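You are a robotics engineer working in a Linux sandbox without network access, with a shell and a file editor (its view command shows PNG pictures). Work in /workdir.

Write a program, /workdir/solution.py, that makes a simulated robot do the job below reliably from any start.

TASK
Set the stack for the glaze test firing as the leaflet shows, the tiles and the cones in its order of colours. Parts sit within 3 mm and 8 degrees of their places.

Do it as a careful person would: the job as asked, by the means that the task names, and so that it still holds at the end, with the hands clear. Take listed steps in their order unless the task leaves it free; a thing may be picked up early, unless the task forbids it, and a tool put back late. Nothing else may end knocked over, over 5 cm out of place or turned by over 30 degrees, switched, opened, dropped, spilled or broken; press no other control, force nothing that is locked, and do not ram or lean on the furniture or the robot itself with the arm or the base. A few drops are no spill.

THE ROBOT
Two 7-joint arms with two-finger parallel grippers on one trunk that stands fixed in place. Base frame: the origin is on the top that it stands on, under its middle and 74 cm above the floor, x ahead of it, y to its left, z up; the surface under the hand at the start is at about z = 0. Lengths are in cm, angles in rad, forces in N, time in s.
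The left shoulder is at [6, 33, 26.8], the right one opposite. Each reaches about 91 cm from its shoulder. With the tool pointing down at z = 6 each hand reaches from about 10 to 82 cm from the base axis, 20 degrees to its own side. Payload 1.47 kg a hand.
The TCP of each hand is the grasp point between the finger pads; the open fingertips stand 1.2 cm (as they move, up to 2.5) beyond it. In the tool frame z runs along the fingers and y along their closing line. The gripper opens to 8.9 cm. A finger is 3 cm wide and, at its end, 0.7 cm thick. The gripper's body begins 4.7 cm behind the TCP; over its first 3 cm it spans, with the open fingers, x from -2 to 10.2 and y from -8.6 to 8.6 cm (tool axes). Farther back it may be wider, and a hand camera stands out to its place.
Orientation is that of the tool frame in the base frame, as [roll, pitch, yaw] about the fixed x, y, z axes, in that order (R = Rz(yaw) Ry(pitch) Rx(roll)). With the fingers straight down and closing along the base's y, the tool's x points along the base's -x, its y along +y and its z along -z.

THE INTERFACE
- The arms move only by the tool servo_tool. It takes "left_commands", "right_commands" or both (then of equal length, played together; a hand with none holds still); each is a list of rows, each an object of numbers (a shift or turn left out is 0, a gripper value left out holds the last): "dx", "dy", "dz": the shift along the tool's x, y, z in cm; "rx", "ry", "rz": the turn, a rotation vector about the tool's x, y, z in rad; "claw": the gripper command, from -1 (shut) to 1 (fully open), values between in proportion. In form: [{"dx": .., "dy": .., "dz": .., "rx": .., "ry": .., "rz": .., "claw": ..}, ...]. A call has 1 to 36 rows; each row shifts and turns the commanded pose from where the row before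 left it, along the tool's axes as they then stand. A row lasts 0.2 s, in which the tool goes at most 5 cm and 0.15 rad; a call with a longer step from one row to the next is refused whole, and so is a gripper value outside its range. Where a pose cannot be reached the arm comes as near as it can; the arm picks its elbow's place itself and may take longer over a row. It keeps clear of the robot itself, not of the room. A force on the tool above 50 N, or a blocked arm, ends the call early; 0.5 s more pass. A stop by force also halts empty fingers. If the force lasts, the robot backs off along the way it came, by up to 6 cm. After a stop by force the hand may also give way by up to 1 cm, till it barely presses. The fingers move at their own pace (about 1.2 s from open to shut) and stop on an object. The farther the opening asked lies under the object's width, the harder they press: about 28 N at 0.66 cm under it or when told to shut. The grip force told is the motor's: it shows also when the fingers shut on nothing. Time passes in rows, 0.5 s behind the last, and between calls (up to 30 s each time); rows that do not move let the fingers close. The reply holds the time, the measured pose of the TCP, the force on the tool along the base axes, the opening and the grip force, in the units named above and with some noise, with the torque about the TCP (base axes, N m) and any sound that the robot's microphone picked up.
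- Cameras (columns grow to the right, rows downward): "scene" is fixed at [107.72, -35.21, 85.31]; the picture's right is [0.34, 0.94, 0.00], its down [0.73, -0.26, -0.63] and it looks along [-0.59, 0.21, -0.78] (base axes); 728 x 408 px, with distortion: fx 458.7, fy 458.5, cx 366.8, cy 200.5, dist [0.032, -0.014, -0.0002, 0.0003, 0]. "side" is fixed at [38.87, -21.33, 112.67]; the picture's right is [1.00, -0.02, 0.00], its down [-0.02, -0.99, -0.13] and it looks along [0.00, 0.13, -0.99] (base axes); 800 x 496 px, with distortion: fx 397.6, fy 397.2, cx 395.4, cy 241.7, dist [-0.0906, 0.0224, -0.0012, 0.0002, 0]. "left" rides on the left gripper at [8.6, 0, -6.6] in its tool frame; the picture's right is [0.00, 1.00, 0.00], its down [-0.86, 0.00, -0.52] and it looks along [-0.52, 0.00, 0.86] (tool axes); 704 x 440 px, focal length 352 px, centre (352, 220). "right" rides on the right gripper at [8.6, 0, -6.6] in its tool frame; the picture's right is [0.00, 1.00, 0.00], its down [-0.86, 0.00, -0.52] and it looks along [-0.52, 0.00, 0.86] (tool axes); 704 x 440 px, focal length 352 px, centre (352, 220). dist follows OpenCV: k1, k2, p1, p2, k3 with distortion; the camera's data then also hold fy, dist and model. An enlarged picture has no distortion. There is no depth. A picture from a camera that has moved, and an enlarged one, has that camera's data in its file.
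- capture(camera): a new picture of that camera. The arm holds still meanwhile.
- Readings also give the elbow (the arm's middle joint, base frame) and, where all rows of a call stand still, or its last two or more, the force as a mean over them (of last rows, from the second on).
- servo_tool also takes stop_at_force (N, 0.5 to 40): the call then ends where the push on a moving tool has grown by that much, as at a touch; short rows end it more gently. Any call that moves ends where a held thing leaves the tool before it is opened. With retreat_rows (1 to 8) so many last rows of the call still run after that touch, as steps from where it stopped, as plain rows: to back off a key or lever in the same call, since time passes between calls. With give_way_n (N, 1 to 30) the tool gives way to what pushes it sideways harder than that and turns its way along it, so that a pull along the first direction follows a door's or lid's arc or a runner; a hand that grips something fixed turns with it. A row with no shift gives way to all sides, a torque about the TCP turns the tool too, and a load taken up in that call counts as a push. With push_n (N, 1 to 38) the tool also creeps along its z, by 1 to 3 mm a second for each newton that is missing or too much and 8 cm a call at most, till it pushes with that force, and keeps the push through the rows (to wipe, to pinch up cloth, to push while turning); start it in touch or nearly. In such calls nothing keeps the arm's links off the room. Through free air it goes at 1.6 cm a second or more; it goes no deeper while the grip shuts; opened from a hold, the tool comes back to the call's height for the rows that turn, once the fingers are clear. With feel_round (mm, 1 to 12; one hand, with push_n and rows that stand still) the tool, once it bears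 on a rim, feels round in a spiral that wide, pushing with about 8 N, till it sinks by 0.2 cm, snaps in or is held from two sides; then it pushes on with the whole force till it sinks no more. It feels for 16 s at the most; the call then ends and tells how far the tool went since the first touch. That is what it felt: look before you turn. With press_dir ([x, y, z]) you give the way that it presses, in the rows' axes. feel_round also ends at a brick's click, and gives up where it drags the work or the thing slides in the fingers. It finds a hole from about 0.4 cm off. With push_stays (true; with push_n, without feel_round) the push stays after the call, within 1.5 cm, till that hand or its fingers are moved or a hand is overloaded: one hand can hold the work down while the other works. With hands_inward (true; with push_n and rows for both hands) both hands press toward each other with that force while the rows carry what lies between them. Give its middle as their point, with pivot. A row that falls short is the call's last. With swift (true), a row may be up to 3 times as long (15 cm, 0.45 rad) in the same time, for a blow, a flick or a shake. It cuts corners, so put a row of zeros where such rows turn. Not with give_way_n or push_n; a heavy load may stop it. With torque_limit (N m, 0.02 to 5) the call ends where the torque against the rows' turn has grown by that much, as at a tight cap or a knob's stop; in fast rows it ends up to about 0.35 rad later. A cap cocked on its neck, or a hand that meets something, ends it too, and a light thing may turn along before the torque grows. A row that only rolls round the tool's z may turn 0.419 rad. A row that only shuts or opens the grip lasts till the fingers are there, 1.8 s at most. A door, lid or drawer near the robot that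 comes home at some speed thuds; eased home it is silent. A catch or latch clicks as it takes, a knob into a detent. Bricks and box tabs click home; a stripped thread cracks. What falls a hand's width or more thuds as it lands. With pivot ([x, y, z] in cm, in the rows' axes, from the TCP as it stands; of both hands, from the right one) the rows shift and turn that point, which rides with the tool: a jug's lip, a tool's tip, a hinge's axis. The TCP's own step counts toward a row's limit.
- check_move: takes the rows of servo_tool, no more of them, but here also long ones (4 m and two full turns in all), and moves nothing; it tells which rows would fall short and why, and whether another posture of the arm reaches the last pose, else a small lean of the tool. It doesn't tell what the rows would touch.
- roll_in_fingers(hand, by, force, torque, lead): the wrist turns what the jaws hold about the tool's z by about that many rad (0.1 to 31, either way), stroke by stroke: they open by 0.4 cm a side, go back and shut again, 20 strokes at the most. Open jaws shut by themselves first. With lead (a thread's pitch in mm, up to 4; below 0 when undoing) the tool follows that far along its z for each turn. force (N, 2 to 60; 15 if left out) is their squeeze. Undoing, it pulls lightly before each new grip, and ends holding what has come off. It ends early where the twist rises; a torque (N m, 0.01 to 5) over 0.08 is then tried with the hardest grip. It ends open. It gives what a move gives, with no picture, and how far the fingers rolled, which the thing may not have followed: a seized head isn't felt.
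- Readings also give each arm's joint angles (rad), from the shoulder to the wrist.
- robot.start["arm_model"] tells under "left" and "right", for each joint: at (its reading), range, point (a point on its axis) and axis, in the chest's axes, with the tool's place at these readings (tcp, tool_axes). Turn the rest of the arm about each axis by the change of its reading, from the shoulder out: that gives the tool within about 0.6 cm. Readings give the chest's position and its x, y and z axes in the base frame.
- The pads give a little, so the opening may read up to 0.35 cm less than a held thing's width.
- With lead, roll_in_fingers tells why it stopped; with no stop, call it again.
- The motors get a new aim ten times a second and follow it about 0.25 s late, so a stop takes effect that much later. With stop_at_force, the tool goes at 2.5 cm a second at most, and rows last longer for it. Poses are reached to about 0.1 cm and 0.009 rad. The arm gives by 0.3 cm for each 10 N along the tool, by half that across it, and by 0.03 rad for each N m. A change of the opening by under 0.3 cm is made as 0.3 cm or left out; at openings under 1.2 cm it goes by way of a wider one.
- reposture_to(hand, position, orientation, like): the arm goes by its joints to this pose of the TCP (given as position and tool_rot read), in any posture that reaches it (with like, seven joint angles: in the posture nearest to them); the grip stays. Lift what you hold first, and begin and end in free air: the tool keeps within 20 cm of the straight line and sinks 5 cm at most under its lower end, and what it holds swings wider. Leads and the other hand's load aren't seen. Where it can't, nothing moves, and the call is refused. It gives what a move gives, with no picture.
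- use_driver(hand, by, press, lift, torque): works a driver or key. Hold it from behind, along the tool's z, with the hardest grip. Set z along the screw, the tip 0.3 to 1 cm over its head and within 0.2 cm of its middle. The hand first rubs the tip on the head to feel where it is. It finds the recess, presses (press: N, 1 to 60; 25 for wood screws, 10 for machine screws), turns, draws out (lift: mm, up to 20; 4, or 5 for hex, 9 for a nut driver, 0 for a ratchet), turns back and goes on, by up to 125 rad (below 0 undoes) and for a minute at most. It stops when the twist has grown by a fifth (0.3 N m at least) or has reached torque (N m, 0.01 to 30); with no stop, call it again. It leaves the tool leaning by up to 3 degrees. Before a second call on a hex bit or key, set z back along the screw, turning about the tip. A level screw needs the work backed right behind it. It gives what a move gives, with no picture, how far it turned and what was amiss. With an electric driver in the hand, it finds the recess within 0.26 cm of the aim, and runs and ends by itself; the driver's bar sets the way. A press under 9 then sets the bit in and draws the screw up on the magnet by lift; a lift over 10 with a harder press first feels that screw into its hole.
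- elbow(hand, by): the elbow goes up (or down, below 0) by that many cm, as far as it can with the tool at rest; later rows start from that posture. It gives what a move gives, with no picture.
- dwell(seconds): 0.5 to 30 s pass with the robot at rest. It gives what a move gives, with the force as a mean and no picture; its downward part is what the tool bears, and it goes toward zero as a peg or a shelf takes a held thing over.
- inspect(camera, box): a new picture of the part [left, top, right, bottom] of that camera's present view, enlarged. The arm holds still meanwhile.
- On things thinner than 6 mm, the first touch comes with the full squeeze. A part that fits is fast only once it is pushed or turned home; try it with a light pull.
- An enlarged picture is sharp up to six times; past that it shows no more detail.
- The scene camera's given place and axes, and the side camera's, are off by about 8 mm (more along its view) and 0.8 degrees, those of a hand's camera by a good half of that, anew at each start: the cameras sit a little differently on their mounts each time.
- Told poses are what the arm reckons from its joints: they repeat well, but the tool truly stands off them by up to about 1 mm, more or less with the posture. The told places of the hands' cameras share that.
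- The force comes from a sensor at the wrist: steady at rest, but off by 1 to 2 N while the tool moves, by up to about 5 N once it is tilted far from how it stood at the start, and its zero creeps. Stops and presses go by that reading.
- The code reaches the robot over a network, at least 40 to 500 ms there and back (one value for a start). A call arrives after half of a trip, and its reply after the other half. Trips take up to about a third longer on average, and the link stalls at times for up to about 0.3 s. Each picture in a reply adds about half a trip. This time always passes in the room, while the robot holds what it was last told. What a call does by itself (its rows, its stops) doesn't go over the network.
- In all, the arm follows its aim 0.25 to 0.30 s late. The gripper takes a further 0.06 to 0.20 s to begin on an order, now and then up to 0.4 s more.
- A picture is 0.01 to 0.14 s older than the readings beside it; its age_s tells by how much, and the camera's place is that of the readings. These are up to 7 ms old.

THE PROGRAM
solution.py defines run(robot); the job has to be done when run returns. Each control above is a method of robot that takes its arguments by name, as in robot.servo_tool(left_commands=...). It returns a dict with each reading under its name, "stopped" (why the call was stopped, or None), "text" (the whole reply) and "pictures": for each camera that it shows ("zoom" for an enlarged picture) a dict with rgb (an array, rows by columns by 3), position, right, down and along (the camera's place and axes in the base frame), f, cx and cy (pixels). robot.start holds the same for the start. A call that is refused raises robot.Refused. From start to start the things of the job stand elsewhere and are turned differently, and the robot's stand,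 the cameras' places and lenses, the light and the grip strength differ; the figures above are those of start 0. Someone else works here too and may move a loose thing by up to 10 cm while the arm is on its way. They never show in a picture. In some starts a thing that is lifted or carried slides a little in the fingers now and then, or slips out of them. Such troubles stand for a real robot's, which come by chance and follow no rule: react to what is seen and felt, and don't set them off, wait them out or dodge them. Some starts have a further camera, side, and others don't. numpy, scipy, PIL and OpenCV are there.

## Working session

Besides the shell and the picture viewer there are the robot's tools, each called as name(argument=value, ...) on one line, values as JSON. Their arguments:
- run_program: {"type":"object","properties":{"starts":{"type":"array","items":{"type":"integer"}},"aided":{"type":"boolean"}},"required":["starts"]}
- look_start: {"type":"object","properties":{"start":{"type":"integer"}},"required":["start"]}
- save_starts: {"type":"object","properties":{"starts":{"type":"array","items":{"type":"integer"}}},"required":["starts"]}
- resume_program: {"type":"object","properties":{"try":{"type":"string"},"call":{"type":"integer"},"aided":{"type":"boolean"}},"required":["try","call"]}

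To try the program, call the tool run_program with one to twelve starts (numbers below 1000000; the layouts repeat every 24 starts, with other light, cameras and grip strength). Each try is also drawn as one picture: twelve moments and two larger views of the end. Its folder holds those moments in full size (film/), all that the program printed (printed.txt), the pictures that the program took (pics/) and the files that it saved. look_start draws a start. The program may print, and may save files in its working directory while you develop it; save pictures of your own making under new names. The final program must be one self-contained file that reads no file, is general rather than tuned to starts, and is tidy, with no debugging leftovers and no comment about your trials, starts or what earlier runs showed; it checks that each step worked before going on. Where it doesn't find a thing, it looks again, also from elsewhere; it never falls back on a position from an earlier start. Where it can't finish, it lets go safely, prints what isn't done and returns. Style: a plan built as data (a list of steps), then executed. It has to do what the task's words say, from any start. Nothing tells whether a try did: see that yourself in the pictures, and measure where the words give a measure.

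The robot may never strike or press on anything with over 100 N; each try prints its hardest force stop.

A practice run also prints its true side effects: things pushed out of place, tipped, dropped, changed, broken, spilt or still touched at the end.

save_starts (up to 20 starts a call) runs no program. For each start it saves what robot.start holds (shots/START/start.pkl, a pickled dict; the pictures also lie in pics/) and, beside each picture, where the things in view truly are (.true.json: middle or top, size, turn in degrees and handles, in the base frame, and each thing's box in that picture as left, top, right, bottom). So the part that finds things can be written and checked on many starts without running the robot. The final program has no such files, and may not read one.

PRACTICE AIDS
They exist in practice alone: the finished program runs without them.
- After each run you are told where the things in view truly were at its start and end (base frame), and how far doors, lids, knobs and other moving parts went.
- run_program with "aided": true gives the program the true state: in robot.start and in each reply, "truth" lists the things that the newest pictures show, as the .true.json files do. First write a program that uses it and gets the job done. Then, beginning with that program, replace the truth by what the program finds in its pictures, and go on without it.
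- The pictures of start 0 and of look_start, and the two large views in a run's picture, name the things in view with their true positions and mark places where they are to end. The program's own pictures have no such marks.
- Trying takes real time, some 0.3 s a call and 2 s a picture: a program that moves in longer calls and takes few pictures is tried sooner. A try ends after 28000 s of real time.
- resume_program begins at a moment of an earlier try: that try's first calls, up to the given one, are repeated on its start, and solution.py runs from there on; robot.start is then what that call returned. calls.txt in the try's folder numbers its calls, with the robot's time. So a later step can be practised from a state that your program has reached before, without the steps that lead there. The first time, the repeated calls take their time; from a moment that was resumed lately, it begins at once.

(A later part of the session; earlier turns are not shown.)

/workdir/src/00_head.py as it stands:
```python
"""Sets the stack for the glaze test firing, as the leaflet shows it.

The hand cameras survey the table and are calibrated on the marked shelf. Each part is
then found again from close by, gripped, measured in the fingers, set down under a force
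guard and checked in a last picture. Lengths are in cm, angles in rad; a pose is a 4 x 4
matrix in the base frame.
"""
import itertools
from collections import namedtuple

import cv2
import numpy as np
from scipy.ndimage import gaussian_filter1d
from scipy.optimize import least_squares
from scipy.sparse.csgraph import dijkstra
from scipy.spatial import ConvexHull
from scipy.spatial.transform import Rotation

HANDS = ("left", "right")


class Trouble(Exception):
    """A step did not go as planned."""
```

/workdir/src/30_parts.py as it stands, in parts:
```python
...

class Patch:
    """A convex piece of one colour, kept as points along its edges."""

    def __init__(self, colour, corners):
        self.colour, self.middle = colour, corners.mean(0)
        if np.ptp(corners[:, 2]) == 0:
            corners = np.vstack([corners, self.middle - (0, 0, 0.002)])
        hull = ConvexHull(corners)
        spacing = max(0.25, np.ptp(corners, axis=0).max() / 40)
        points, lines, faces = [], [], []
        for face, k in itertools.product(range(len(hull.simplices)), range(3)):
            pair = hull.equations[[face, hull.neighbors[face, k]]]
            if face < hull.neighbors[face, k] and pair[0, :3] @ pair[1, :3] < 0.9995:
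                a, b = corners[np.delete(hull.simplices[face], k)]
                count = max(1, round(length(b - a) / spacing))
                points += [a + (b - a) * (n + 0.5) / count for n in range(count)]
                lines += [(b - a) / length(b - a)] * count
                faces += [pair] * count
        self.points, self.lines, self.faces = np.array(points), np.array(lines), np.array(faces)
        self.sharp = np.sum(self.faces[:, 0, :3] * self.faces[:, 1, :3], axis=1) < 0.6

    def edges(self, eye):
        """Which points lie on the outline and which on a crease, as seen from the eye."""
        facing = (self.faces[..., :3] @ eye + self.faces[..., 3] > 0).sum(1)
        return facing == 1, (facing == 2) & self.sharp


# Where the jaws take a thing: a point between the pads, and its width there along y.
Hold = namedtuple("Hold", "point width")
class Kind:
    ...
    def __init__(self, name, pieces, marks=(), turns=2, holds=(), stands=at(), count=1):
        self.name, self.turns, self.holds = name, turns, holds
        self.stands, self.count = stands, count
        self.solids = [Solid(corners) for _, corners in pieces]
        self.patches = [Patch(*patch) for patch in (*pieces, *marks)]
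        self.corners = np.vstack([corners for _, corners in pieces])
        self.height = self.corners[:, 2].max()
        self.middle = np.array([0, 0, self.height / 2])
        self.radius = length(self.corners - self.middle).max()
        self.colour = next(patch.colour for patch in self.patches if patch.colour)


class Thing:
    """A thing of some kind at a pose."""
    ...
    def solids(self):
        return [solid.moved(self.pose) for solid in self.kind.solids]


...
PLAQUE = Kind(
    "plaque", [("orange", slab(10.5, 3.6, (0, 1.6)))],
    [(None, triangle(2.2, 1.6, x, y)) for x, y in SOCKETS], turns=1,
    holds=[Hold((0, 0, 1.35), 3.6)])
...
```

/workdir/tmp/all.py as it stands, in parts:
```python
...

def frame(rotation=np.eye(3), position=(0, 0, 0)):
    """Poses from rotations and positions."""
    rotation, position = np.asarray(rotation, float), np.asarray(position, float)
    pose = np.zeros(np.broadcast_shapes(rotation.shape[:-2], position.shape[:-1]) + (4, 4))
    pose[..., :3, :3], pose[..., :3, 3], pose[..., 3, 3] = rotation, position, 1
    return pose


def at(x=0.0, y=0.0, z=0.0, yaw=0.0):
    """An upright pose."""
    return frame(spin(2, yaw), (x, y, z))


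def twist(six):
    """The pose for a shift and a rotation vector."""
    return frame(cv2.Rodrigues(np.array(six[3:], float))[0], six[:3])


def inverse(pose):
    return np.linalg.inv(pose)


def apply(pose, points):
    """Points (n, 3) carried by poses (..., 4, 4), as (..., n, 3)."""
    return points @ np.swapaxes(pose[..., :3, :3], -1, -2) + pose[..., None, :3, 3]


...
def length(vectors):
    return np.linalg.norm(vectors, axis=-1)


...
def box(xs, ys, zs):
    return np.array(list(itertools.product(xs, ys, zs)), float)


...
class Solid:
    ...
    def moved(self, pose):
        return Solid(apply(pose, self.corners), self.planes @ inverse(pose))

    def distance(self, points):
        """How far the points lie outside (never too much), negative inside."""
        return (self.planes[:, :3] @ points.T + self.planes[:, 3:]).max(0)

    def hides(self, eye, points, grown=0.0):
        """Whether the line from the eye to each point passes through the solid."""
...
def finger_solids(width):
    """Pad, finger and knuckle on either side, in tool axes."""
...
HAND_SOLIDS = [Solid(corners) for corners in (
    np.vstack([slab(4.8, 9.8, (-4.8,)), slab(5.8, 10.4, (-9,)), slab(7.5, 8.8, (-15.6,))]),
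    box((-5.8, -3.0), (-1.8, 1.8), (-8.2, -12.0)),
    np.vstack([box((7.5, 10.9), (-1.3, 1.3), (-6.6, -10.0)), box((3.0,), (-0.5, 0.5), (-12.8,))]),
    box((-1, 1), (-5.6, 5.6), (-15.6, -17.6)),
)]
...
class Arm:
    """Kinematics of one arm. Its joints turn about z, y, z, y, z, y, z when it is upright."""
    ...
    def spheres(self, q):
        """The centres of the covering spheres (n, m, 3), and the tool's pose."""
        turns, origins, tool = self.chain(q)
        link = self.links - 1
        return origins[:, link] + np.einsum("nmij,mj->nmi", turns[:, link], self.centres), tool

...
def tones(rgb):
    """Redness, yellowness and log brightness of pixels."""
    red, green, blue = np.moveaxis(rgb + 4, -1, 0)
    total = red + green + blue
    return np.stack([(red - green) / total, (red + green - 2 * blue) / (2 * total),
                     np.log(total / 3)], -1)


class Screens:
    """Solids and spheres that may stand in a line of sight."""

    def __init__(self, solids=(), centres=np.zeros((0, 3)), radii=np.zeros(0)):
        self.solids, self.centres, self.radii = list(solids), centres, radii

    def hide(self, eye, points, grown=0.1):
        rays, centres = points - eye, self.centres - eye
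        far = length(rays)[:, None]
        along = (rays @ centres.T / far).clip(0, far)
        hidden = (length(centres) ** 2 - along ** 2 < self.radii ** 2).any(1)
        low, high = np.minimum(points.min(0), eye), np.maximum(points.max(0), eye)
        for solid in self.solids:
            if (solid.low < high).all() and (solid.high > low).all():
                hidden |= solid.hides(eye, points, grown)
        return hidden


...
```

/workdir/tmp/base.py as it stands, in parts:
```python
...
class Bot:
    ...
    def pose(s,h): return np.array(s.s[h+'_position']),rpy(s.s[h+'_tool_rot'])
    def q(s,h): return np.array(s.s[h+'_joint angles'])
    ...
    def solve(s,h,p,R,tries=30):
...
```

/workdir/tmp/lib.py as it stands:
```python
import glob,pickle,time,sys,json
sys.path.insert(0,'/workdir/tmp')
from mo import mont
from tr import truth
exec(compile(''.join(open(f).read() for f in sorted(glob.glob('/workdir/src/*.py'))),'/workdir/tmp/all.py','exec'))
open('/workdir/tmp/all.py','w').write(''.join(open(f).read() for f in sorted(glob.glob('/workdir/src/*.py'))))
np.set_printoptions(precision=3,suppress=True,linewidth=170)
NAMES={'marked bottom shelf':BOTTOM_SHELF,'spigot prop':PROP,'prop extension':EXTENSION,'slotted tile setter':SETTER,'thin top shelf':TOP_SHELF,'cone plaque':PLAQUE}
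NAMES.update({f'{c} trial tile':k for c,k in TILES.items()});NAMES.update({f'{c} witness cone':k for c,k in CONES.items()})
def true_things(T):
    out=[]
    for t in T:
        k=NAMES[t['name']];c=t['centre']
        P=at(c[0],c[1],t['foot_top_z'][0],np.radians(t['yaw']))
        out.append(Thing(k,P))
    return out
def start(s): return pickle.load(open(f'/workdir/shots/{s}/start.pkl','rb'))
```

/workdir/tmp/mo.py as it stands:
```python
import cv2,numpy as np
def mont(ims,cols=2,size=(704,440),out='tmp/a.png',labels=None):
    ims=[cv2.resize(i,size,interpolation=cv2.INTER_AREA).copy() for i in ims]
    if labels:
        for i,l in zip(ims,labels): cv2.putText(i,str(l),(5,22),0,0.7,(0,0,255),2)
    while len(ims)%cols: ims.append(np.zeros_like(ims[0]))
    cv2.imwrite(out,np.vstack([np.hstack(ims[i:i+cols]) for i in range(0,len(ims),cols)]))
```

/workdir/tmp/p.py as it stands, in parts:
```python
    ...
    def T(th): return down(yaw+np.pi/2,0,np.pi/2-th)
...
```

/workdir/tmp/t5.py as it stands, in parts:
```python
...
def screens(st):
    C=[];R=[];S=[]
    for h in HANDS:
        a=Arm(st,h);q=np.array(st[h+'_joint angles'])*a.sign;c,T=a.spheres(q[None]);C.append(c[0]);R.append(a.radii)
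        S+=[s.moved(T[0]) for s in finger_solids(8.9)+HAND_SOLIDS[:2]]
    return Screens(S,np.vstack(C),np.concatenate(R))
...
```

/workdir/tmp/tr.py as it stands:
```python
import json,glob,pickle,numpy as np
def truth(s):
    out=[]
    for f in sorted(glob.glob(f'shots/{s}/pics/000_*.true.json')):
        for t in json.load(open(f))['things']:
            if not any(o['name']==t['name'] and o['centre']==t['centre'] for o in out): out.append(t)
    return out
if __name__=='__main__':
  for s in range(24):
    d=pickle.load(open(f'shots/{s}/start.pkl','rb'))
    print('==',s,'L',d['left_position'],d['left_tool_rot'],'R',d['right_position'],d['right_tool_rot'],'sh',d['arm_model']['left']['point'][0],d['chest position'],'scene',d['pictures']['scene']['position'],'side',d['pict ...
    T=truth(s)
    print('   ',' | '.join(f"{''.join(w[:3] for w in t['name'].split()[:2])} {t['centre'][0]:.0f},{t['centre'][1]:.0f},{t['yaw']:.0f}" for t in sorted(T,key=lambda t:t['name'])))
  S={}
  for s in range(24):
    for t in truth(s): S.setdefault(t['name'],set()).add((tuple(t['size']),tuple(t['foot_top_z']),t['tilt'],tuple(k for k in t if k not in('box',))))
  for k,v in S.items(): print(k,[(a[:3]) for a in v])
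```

View /workdir/tmp/a.png

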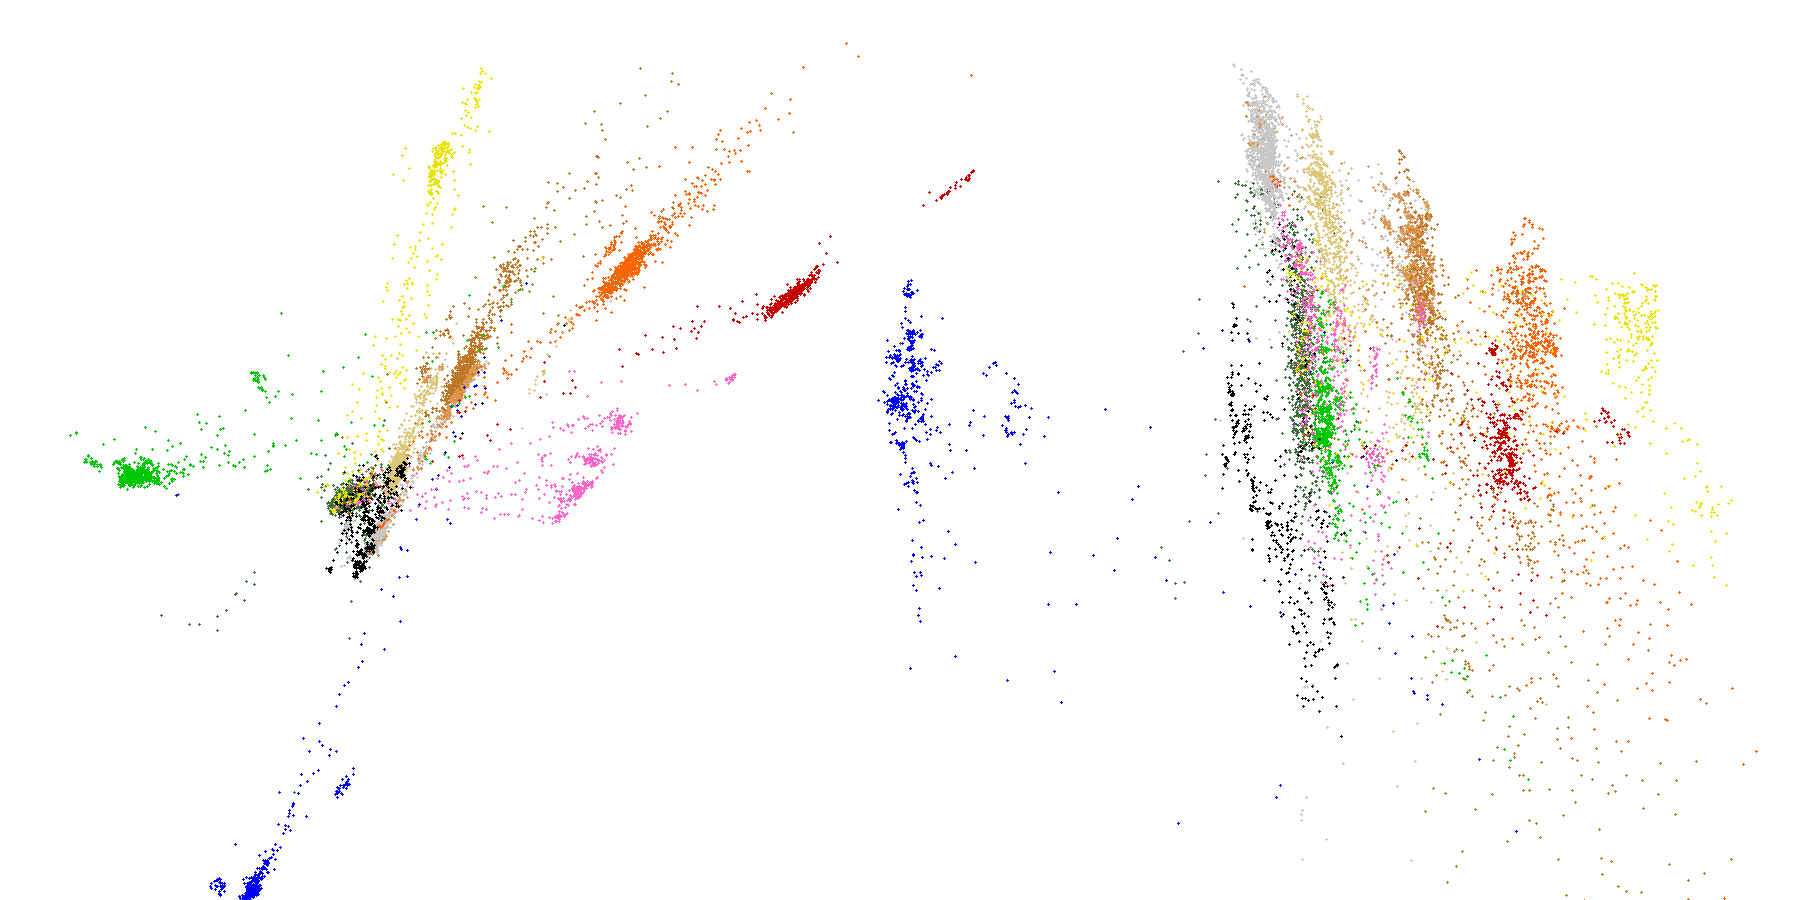

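```bash
cd /workdir && python - <<'E'
s=open('src/30_parts.py').read()
a=s.index('class Patch:'); b=s.index('# Where the jaws')
s=s[:a]+'''# Points along the edges of convex patches: the edge's direction, its two faces, and the
# middle, number and colour of its patch.
Edges = namedtuple("Edges", "points lines faces middles patches colours")


def edges_of(patches):
    rows = []
    for number, (colour, corners) in enumerate(patches):
        middle = corners.mean(0)
        if np.ptp(corners[:, 2]) == 0:
            corners = np.vstack([corners, middle - (0, 0, 0.002)])
        hull = ConvexHull(corners)
        spacing = max(0.25, np.ptp(corners, axis=0).max() / 40)
        for face, k in itertools.product(range(len(hull.simplices)), range(3)):
            faces = hull.equations[[face, hull.neighbors[face, k]]]
            if face < hull.neighbors[face, k] and faces[0, :3] @ faces[1, :3] < 0.9995:
                a, b = corners[np.delete(hull.simplices[face], k)]
                count = max(1, round(length(b - a) / spacing))
                rows += [(a + (b - a) * (n + 0.5) / count, (b - a) / length(b - a), faces, middle,
                          number, colour or "") for n in range(count)]
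    return Edges(*map(np.array, zip(*rows)))


'''+s[b:]
s=s.replace("self.patches = [Patch(*patch) for patch in (*pieces, *marks)]","self.edges = edges_of([*pieces, *marks])")
s=s.replace("        self.colour = next(patch.colour for patch in self.patches if patch.colour)\n","        self.colour, self.coloured = next(patch for patch in (*pieces, *marks) if patch[0])\n")
open('src/30_parts.py','w').write(s)
E
cat > src/40_view.py <<'E'
# ------------------------------------------------------------------------------ pictures

# Each material's spread in hue, and its tones from light to shade as redness, yellowness
# and log brightness, all taken against the table's.
COLOURS = {
    "table": (0.009, [(0.02, 0.008, 0.2), (-0.012, -0.006, -0.05), (0.003, 0.02, -0.8)]),
    "white": (0.008, [(0.02, -0.025, 0.7), (0.028, -0.012, 0.25)]),
    "cream": (0.009, [(0.033, 0.018, 0.6), (0.042, 0.038, 0.15), (0.06, 0.09, -0.3)]),
    "tan": (0.012, [(0.08, 0.08, 0.45), (0.09, 0.11, 0.05), (0.125, 0.18, -0.5)]),
    "brown": (0.016, [(0.11, 0.05, -0.1), (0.12, 0.09, -0.5), (0.17, 0.13, -1.1)]),
    "orange": (0.018, [(0.19, 0.155, 0.3), (0.22, 0.19, 0), (0.3, 0.27, -0.7)]),
    "red": (0.025, [(0.33, 0.15, -0.1), (0.36, 0.18, -0.5), (0.47, 0.25, -0.9)]),
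    "green": (0.025, [(-0.16, 0.02, 0), (-0.2, 0.04, -0.6)]),
    "blue": (0.03, [(-0.07, -0.29, 0.1), (-0.1, -0.31, -0.5)]),
    "yellow": (0.025, [(0.06, 0.24, 0.2), (0.1, 0.32, -0.4)]),
    "pink": (0.02, [(0.16, -0.01, 0.3), (0.21, 0.06, -0.2), (0.29, 0.1, -0.6)]),
    "grey": (0.01, [(0.008, -0.055, -0.2), (0.02, -0.02, -0.7)]),
    "teal": (0.02, [(-0.11, -0.12, 0), (-0.14, -0.12, -0.6)]),
    "black": (0.02, [(0.02, -0.03, -1.3), (0.03, 0.02, -2)]),
}
TONE_LOW, TONE_STEP, TONE_BINS = np.array([(-0.28, -0.38, -2), (0.005, 0.005, 0.15), (160, 150, 21)])


def tones(rgb):
    """Redness, yellowness and log brightness of pixels."""
    red, green, blue = np.moveaxis(rgb + 4, -1, 0)
    total = red + green + blue
    return np.stack([(red - green) / total, (red + green - 2 * blue) / (2 * total),
                     np.log(total / 3)], -1)


def colour_chances():
    """For each material, the chance that a pixel in each bin of tones shows it."""
    grid = (np.indices(TONE_BINS.astype(int)).reshape(3, -1).T + 0.5) * TONE_STEP + TONE_LOW
    weights = {}
    for colour, (spread, line) in COLOURS.items():
        scale = np.array([spread, spread, 0.2])
        nearest = np.inf
        for a, b in itertools.pairwise(line / scale):
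            offset = grid / scale - a
            share = (offset @ (b - a) / length(b - a) ** 2).clip(0, 1)
            nearest = np.minimum(nearest, length(offset - share[:, None] * (b - a)))
        weights[colour] = (1 + nearest ** 2 / 8) ** -6
    total = sum(weights.values()) + 3e-4
    return {colour: (weight / total).astype(np.float32) for colour, weight in weights.items()}


CHANCES = colour_chances()


class Screens:
    """Solids and spheres that may stand in a line of sight."""

    def __init__(self, solids=(), centres=np.zeros((0, 3)), radii=np.zeros(0)):
        self.solids, self.centres, self.radii = list(solids), centres, radii
        self.low, self.high = np.reshape([(s.low, s.high) for s in solids], (-1, 2, 3)).swapaxes(0, 1)

    def hide(self, eye, points, grown=0.1):
        rays, centres = points - eye, self.centres - eye
        far = length(rays)[:, None]
        along = (rays @ centres.T / far).clip(0, far)
        hidden = (length(centres) ** 2 - along ** 2 < self.radii ** 2).any(1)
        near = ((self.low < np.maximum(points.max(0), eye) + 0.2)
                & (self.high > np.minimum(points.min(0), eye) - 0.2))
        for index in np.flatnonzero(near.all(1)):
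            hidden |= self.solids[index].hides(eye, points, grown)
        return hidden


class Camera:
    """What stays the same in a camera's pictures: its seat on its mount and its colour cast."""

    def __init__(self):
        self.pose, self.table = np.eye(4), None

    def balance(self, views):
        """Takes the table's colour from the space ahead of the robot."""
        ahead = box(np.arange(0, 70), np.arange(-40, 40), (0,))
        rgb = np.vstack([pick(view.rgb, view.project(ahead[view.sees(ahead)])[0]) for view in views])
        rgb = rgb[(rgb.min(1) > 25) & (rgb[:, 2] < 0.95 * rgb[:, 1])]
        if len(rgb) > 100:
            hues = tones(rgb)[:, :2]
            near = np.abs(hues[:, 0] - np.percentile(hues[:, 0], 25)) < 0.01
            for _ in range(4):
                near = length(hues - np.median(hues[near], axis=0)) < 0.022
            self.table = np.median(rgb[near], axis=0)


def pick(image, pixels):
    """The image's values at pixels (..., 2), interpolated."""
    flat = pixels.reshape(-1, 2).astype(np.float32)
    rows = np.resize(flat, (len(flat) // 1000 + 1, 1000, 2))
    values = cv2.remap(image, rows, None, cv2.INTER_LINEAR, borderMode=cv2.BORDER_REPLICATE)
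    values = values.reshape((-1,) + image.shape[2:])[:len(flat)]
    return values.reshape(pixels.shape[:-1] + image.shape[2:]).astype(np.float32)


class View:
    """A picture and the robot as it stood then. Its pose is the error of the arm's reckoning."""

    def __init__(self, picture, camera, screens):
        self.camera, self.screens, self.pose = camera, screens, np.eye(4)
        axes = np.c_[picture["right"], picture["down"], picture["along"]]
        self.told = frame(Rotation.from_matrix(axes).as_matrix(), picture["position"])
        self.focal = np.array([picture["f"], picture.get("fy", picture["f"])])
        self.centre = np.array([picture["cx"], picture["cy"]]) - 0.5
        self.rgb = picture["rgb"]
        if "dist" in picture:
            lens = np.r_[np.c_[np.diag(self.focal), self.centre], [(0, 0, 1)]]
            self.rgb = cv2.undistort(self.rgb, lens, np.array(picture["dist"]))

    @property
    def eye(self):
        return self.told @ self.camera.pose @ self.pose

    @functools.cached_property
    def bins(self):
        """The bin of each pixel's tone."""
        rgb = cv2.GaussianBlur(self.rgb.astype(np.float32), (0, 0), 0.8)
        tone = tones(rgb * np.float32(self.camera.table.mean() / self.camera.table))
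        usual = np.log(self.camera.table.mean())
        table = (length(tone[..., :2]) < 0.012) & (np.abs(tone[..., 2] - usual) < 0.7)
        tone[..., 2] -= np.median(tone[table, 2]) if table.mean() > 0.03 else usual
        index = ((tone - TONE_LOW) / TONE_STEP).clip(0, TONE_BINS - 1).astype(np.int32)
        return np.ravel_multi_index(np.moveaxis(index, -1, 0), TONE_BINS.astype(int)).astype(np.int32)

    def chance(self, colour, pixels):
        """The chance that the pixels show that material."""
        return pick(chance_map(self, colour), pixels)

    def project(self, points):
        """The pixels of points, and their depths."""
        local = apply(inverse(self.eye), points)
        return local[..., :2] / local[..., 2:].clip(0.1) * self.focal + self.centre, local[..., 2]

    def frames(self, points):
        pixels, depth = self.project(points)
        size = np.array(self.rgb.shape[1::-1])
        return (depth > 2) & (pixels > 4).all(-1) & (pixels < size - 5).all(-1)

    def sees(self, points, *screens):
        seen = self.frames(points)
        for screen in (self.screens, *screens):
            if seen.any():
                seen[seen] = ~screen.hide(self.eye[:3, 3], points[seen])
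        return seen


@functools.lru_cache(maxsize=32)
def chance_map(view, colour):
    return CHANCES[colour][view.bins]


E
cat > src/45_fit.py <<'E'
# ------------------------------------------------------------ finding and measuring things

def edges_in_view(view, kind, pose, screens, outline_only=False):
    """The edge points of a thing that a view shows: their numbers, their places, their
    outward normals in the picture, and the share of the outline that they make up."""
    edges, eye = kind.edges, view.eye
    local = (inverse(pose) @ eye)[:3, 3]
    facing = (edges.faces[..., :3] @ local + edges.faces[..., 3] > 0).sum(1)
    if outline_only:
        index = np.flatnonzero((facing == 1) & (edges.colours != ""))
        index = index[::len(index) // 90 + 1]
    else:
        sharp = np.sum(edges.faces[:, 0, :3] * edges.faces[:, 1, :3], axis=1) < 0.6
        index = np.flatnonzero((facing == 1) | (facing == 2) & sharp)
    whole = len(index)
    for solid in kind.solids:
        index = index[~solid.hides(local, edges.points[index], -0.02)]
    index = index[view.sees(apply(pose, edges.points[index]), screens)]
    across = np.cross(edges.points[index] - local, edges.lines[index])
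    across *= np.sign(np.sum(across * (local - edges.middles[index]), axis=1))[:, None]
    normals = across @ pose[:3, :3].T @ eye[:3, :2]
    normals /= length(normals)[:, None] + 1e-9
    colours = np.where(facing[index] == 1, edges.colours[index], "")
    return index, apply(pose, edges.points[index]), normals, colours, len(index) / max(whole, 1)


def match(kind, pose, shifts, views, screens, slack):
    """How well the colours in the views agree with the pose after each shift; 1 at best."""
    total, weight = np.zeros(len(shifts)), 0.15
    for view in views:
        index, points, normals, colours, share = edges_in_view(view, kind, pose, screens, True)
        if len(index) < 6:
            continue
        inward = apply(pose, kind.edges.middles[index]) - points
        pixels, depth = view.project(points + shifts[:, None])
        outer = pixels + normals * np.maximum(2.5, slack * view.focal[0] / depth.clip(2))[..., None]
        inner = view.project(points + inward * np.where(index % 2, 0.2, 0.5)[:, None]
                             + shifts[:, None])[0]
        agreement = np.zeros(depth.shape)
        for colour in set(colours):
            own = colours == colour
            agreement[:, own] = view.chance(colour, inner[:, own]) - view.chance(colour, outer[:, own])
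        total += share * agreement.mean(1)
        weight += share
    return total / weight


def trace(view, pixels, normals, colours, reach):
    """How far along each normal the nearest strong edge lies (pixels), and how clear it is."""
    step = max(0.5, reach / 10)
    offsets = np.arange(-int(reach / step) - 5, int(reach / step) + 6) * step
    line = pixels[:, None] + offsets[:, None] * normals[:, None]
    aside = normals[:, None, ::-1] * (-1.3, 1.3)
    rgb = pick(view.rgb, np.stack([line - aside, line, line + aside])).mean(0)
    contrast = rgb @ np.array([(0.33, 0.34, 0.33), (1.2, -1.2, 0), (0, 1, -1)]).T
    slope = length(gaussian_filter1d(contrast, max(1.0, 0.9 / step), axis=1, order=1)) / step
    merit = np.sqrt(slope) * np.exp(-(offsets / reach) ** 2 / 2)
    for colour in set(colours) - {""}:
        own = colours == colour
        chance = view.chance(colour, line[own])
        merit[own] *= 0.4 + (np.roll(chance, 5, axis=1) - np.roll(chance, -5, axis=1)).clip(0)
    peak = (slope > np.roll(slope, 1, axis=1)) & (slope >= np.roll(slope, -1, axis=1))
    merit *= peak & (np.abs(offsets) <= reach)
    best, rows = merit.argmax(1).clip(1, len(offsets) - 2), np.arange(len(pixels))
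    before, top, after = (slope[rows, best + k] for k in (-1, 0, 1))
    finer = (after - before) / (2 * (2 * top - before - after).clip(1e-6))
    clear = ((top * max(1, step) - 1.2) / 3).clip(0, 1) * (merit[rows, best] > 0)
    return offsets[best] + step * finer.clip(-0.5, 0.5), clear


def freedom(spreads, about=np.eye(4)):
    """The twists by which a pose may be off, from six spreads along and about some axes."""
    axes, point = about[:3, :3], about[:3, 3]
    return np.block([[axes, np.cross(point, axes.T).T], [np.zeros((3, 3)), axes]]) * spreads


def on_table(thing, shift, turn, height=0.05):
    """The freedom of a thing that lies on something level."""
    spreads = (shift, shift, height, 0, 0, turn if thing.kind.turns or thing.pose[2, 2] < 0.9 else 0)
    return freedom(spreads, inverse(thing.pose) @ at(*thing.middle))


def fit(things, views, others, freedoms, reaches=(0.6, 0.3, 0.15)):
    """Moves the things, views and cameras in freedoms until the edges meet those seen.

    Returns for each thing the share of its visible edge points that were met, and their count.
    """
    slots = {block: slice(6 * n, 6 * n + 6) for n, block in enumerate(freedoms)}
    state, support = np.zeros(6 * len(slots)), {}
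    for reach in reaches:
        rows, misses, weights, scales, owners = [np.zeros((0, len(state)))], [[]], [[]], [[]], []
        for thing in things:
            screens = Screens([s for other in {*things, *others} - {thing} for s in other.solids])
            for view in views:
                index, points, normals, colours, _ = edges_in_view(view, thing.kind, thing.pose, screens)
                if len(index) < 3:
                    continue
                pixels, depth = view.project(points)
                size = depth / view.focal[0]
                miss, clear = trace(view, pixels, normals, colours, max(2.5, reach / np.median(size)))
                local = apply(inverse(view.eye), points)
                pull = np.c_[normals, -np.sum(normals * local[:, :2], axis=1) / depth]
                own = pull @ view.eye[:3, :3].T @ thing.pose[:3, :3]
                by_view = -np.c_[pull, np.cross(local, pull)]
                row = np.zeros((len(index), len(state)))
                for block, slope in ((thing, np.c_[own, np.cross(thing.kind.edges.points[index], own)]),
                                     (view, by_view), (view.camera, by_view)):
                    if block in slots:
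                        row[:, slots[block]] = slope @ freedoms[block]
                rows.append(row)
                misses.append(miss * size)
                weights.append(clear * np.where((colours == "") & (reach > 0.35), 0.2, 1))
                scales.append(np.hypot(0.025, 0.6 * size))
                owners += [thing] * len(index)
        rows, misses, weights, scales = map(np.concatenate, (rows, misses, weights, scales))
        step = np.zeros(len(state))
        for blur in reach * np.array([1, 0.5, 0.25, 0.1, 0.1]):
            trust = weights / (1 + (misses - rows @ step) ** 2 / (scales ** 2 + blur ** 2)) ** 2
            weighted = rows.T * trust / (2 * scales) ** 2
            step = np.linalg.solve(weighted @ rows + np.eye(len(state)), weighted @ misses - state)
        state += step
        for block, slot in slots.items():
            block.pose = block.pose @ twist(freedoms[block] @ step[slot])
        met = weights * np.exp(-((misses - rows @ step) / scales) ** 2 / 4)
        for thing in things:
            own = np.array([owner is thing for owner in owners], bool)
            support[thing] = Support(met[own].sum() / (own.sum() + 3), own.sum())
    return support


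Support = namedtuple("Support", "share count")


def grid(step, count):
    """Level shifts on a square grid."""
    steps = np.arange(-count, count + 1) * step
    return box(steps, steps, (0,))


def search(kind, pose, views, others, spread, turns):
    """The best match for the pose, after level shifts up to spread and those turns about
    the upright through its middle, as (score, thing)."""
    screens = Screens([solid for other in others for solid in other.solids])
    thing = Thing(kind, pose)
    views = [view for view in views if view.frames(apply(pose, kind.corners)).any()]
    for step in (spread / 5, spread / 15):
        shifts, pivot = grid(step, 5), at(*thing.middle)
        poses = [pivot @ at(yaw=turn) @ inverse(pivot) @ thing.pose for turn in turns]
        scores = np.array([match(kind, p, shifts, views, screens, 0.7 * step) for p in poses])
        turn, shift = np.unravel_index(scores.argmax(), scores.shape)
        thing.pose = at(*shifts[shift]) @ poses[turn]
        turns = np.array([-1, 0, 1]) * (turns[1] - turns[0]) / 3 if len(turns) > 1 else [0]
    return scores.max(), thing


def all_turns(kind, pose):
    """Turns about the upright that cover every look of a thing that lies like this."""
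    count = kind.turns if pose[2, 2] > 0.9 else 1
    return np.arange(0, 2 * np.pi / count - 0.01, np.pi / 15) if count else [0.0]


def settle(thing, views, others):
    """Fits a thing's edges, also with the turns that its colours do not tell apart."""
    upright = thing.pose[2, 2] > 0.9
    turns = {PLAQUE: (0, np.pi)}.get(thing.kind, (0,))
    if thing.kind.turns == 3 and upright:
        turns = np.arange(4) * np.pi / 6
    results = []
    for turn in turns:
        trial = Thing(thing.kind, thing.pose @ at(yaw=turn))
        freedoms = {trial: on_table(trial, 2, 0.5, 0.05 if upright else 0.2)}
        results.append((fit([trial], views, others, freedoms, (0.6, 0.3, 0.15, 0.15))[trial], trial.pose))
    support, thing.pose = max(results, key=lambda result: result[0].share)
    return support


def spots(kind, stand, views, area):
    """The places in an area (a grid of points) where the thing's colour gathers, best first."""
    middle = apply(stand, kind.coloured).mean(0)
    points = area + (0, 0, middle[2])
    votes, seen = np.zeros(area.shape[:2]), np.full(area.shape[:2], 0.3)
    for view in views:
        coarse = view.sees(points[1::3, 1::3].reshape(-1, 3)).reshape(points[1::3, 1::3].shape[:2])
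        sees = cv2.resize(coarse.astype(np.uint8), area.shape[1::-1], interpolation=cv2.INTER_NEAREST)
        votes += sees * view.chance(kind.colour, view.project(points)[0])
        seen += sees
    width = np.sort(np.ptp(kind.coloured, axis=0))[1] / length(area[0, 1] - area[0, 0])
    field = cv2.GaussianBlur(votes / seen, (0, 0), width / 4)
    peaks = (field > 0.2) & (field == cv2.dilate(field, np.ones((2 * int(width * 0.7) + 1,) * 2)))
    order = np.argsort(-field[peaks])
    return area[peaks][order] - (middle[0], middle[1], 0)


def overlaps(thing, other):
    """Whether the core of a thing lies in another."""
    core = apply(thing.pose, (thing.kind.corners + thing.kind.middle) / 2)
    core = np.vstack([core, thing.middle])
    return any(solid.distance(core).min() < -0.1 for solid in other.solids)


def find(kind, stands, views, others, area, count=1):
    """The best matches in the area for things of a kind that lie in one of these ways."""
    matches = []
    for stand in stands:
        free = [place for place in spots(kind, stand, views, area)
                if not any(overlaps(Thing(kind, at(*place) @ stand), other) for other in others
                           if other.kind.radius > kind.radius)]
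        for place in free[:count + 3]:
            matches.append(search(kind, at(*place) @ stand, views, others,
                                  max(1.5, 0.6 * kind.radius), all_turns(kind, stand)))
    found = []
    for score, thing in sorted(matches, key=lambda pair: -pair[0])[:count + 3]:
        if score > 0.25:
            support = settle(thing, views, others)
            if support.share > 0.3 and not any(overlaps(thing, other) for other in others):
                found.append((score + support.share, thing))
    best = []
    for score, thing in sorted(found, key=lambda pair: -pair[0]):
        if len(best) < count and not any(overlaps(thing, other) for other in best):
            thing.score = score
            best.append(thing)
    return best


E
sed -i 's/^import itertools/import functools\nimport itertools/' src/00_head.py
cat >> tmp/lib.py <<'E'
def screens_of(st):
    C=[];R=[];S=[]
    for h in HANDS:
        a=Arm(st,h);q=np.array(st[h+'_joint angles'])*a.sign;c,T=a.spheres(q[None]);C.append(c[0]);R.append(a.radii)
        S+=[s.moved(T[0]) for s in finger_solids(8.9)+HAND_SOLIDS[:2]]
    return Screens(S,np.vstack(C),np.concatenate(R))
PAL=dict(table=(60,110,60),white=(255,255,255),cream=(150,220,240),tan=(60,140,200),brown=(30,50,100),orange=(0,100,255),red=(0,0,200),green=(0,220,0),blue=(255,0,0),yellow=(0,240,240),pink=(200,100,255),grey=(128,128,128),teal=(160,160,0),black=(0,0,0))
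def classes(v):
    im=np.zeros(v.bins.shape+(3,))
    for c in COLOURS: im+=CHANCES[c][v.bins][...,None]*PAL[c]
    return im.astype(np.uint8)
def draw(v,things,k=2,im=None):
    im=cv2.resize(v.rgb[...,::-1] if im is None else im,None,fx=k,fy=k,interpolation=cv2.INTER_CUBIC)
    for t in things:
        sc=Screens([s for o in things if o is not t for s in o.solids])
        i,P,n,c,_=edges_in_view(v,t.kind,t.pose,sc)
        for u,cc in zip((v.project(P)[0]+.5)*k-.5,c): cv2.circle(im,(int(u[0]*16),int(u[1]*16)),14,(255,0,255) if cc else (255,255,0),-1,cv2.LINE_AA,4)
    return im
E
cat > tmp/t6.py <<'E'
t0=__import__('time').time()
from lib import *
print('load',time.time()-t0)
ims=[]
for s,c in((0,'left'),(0,'right'),(4,'right'),(9,'right'),(13,'scene'),(20,'left'),(7,'scene'),(11,'right')):
    st=start(s);v=View(st['pictures'][c],Camera(),screens_of(st));v.camera.balance([v]);print(v.camera.table)
    ims+=[v.rgb[...,::-1],classes(v)]
mont(ims,4,(495,310))
E
python tmp/t6.py
```

```text
load 1.7984013557434082
[139. 137. 107.]
[137. 138. 109.]
[108. 104.  78.]
[155. 147. 107.]
[110. 109.  86.]
[117. 113.  84.]
[104.  97.  71.]
[91. 90. 66.]
```

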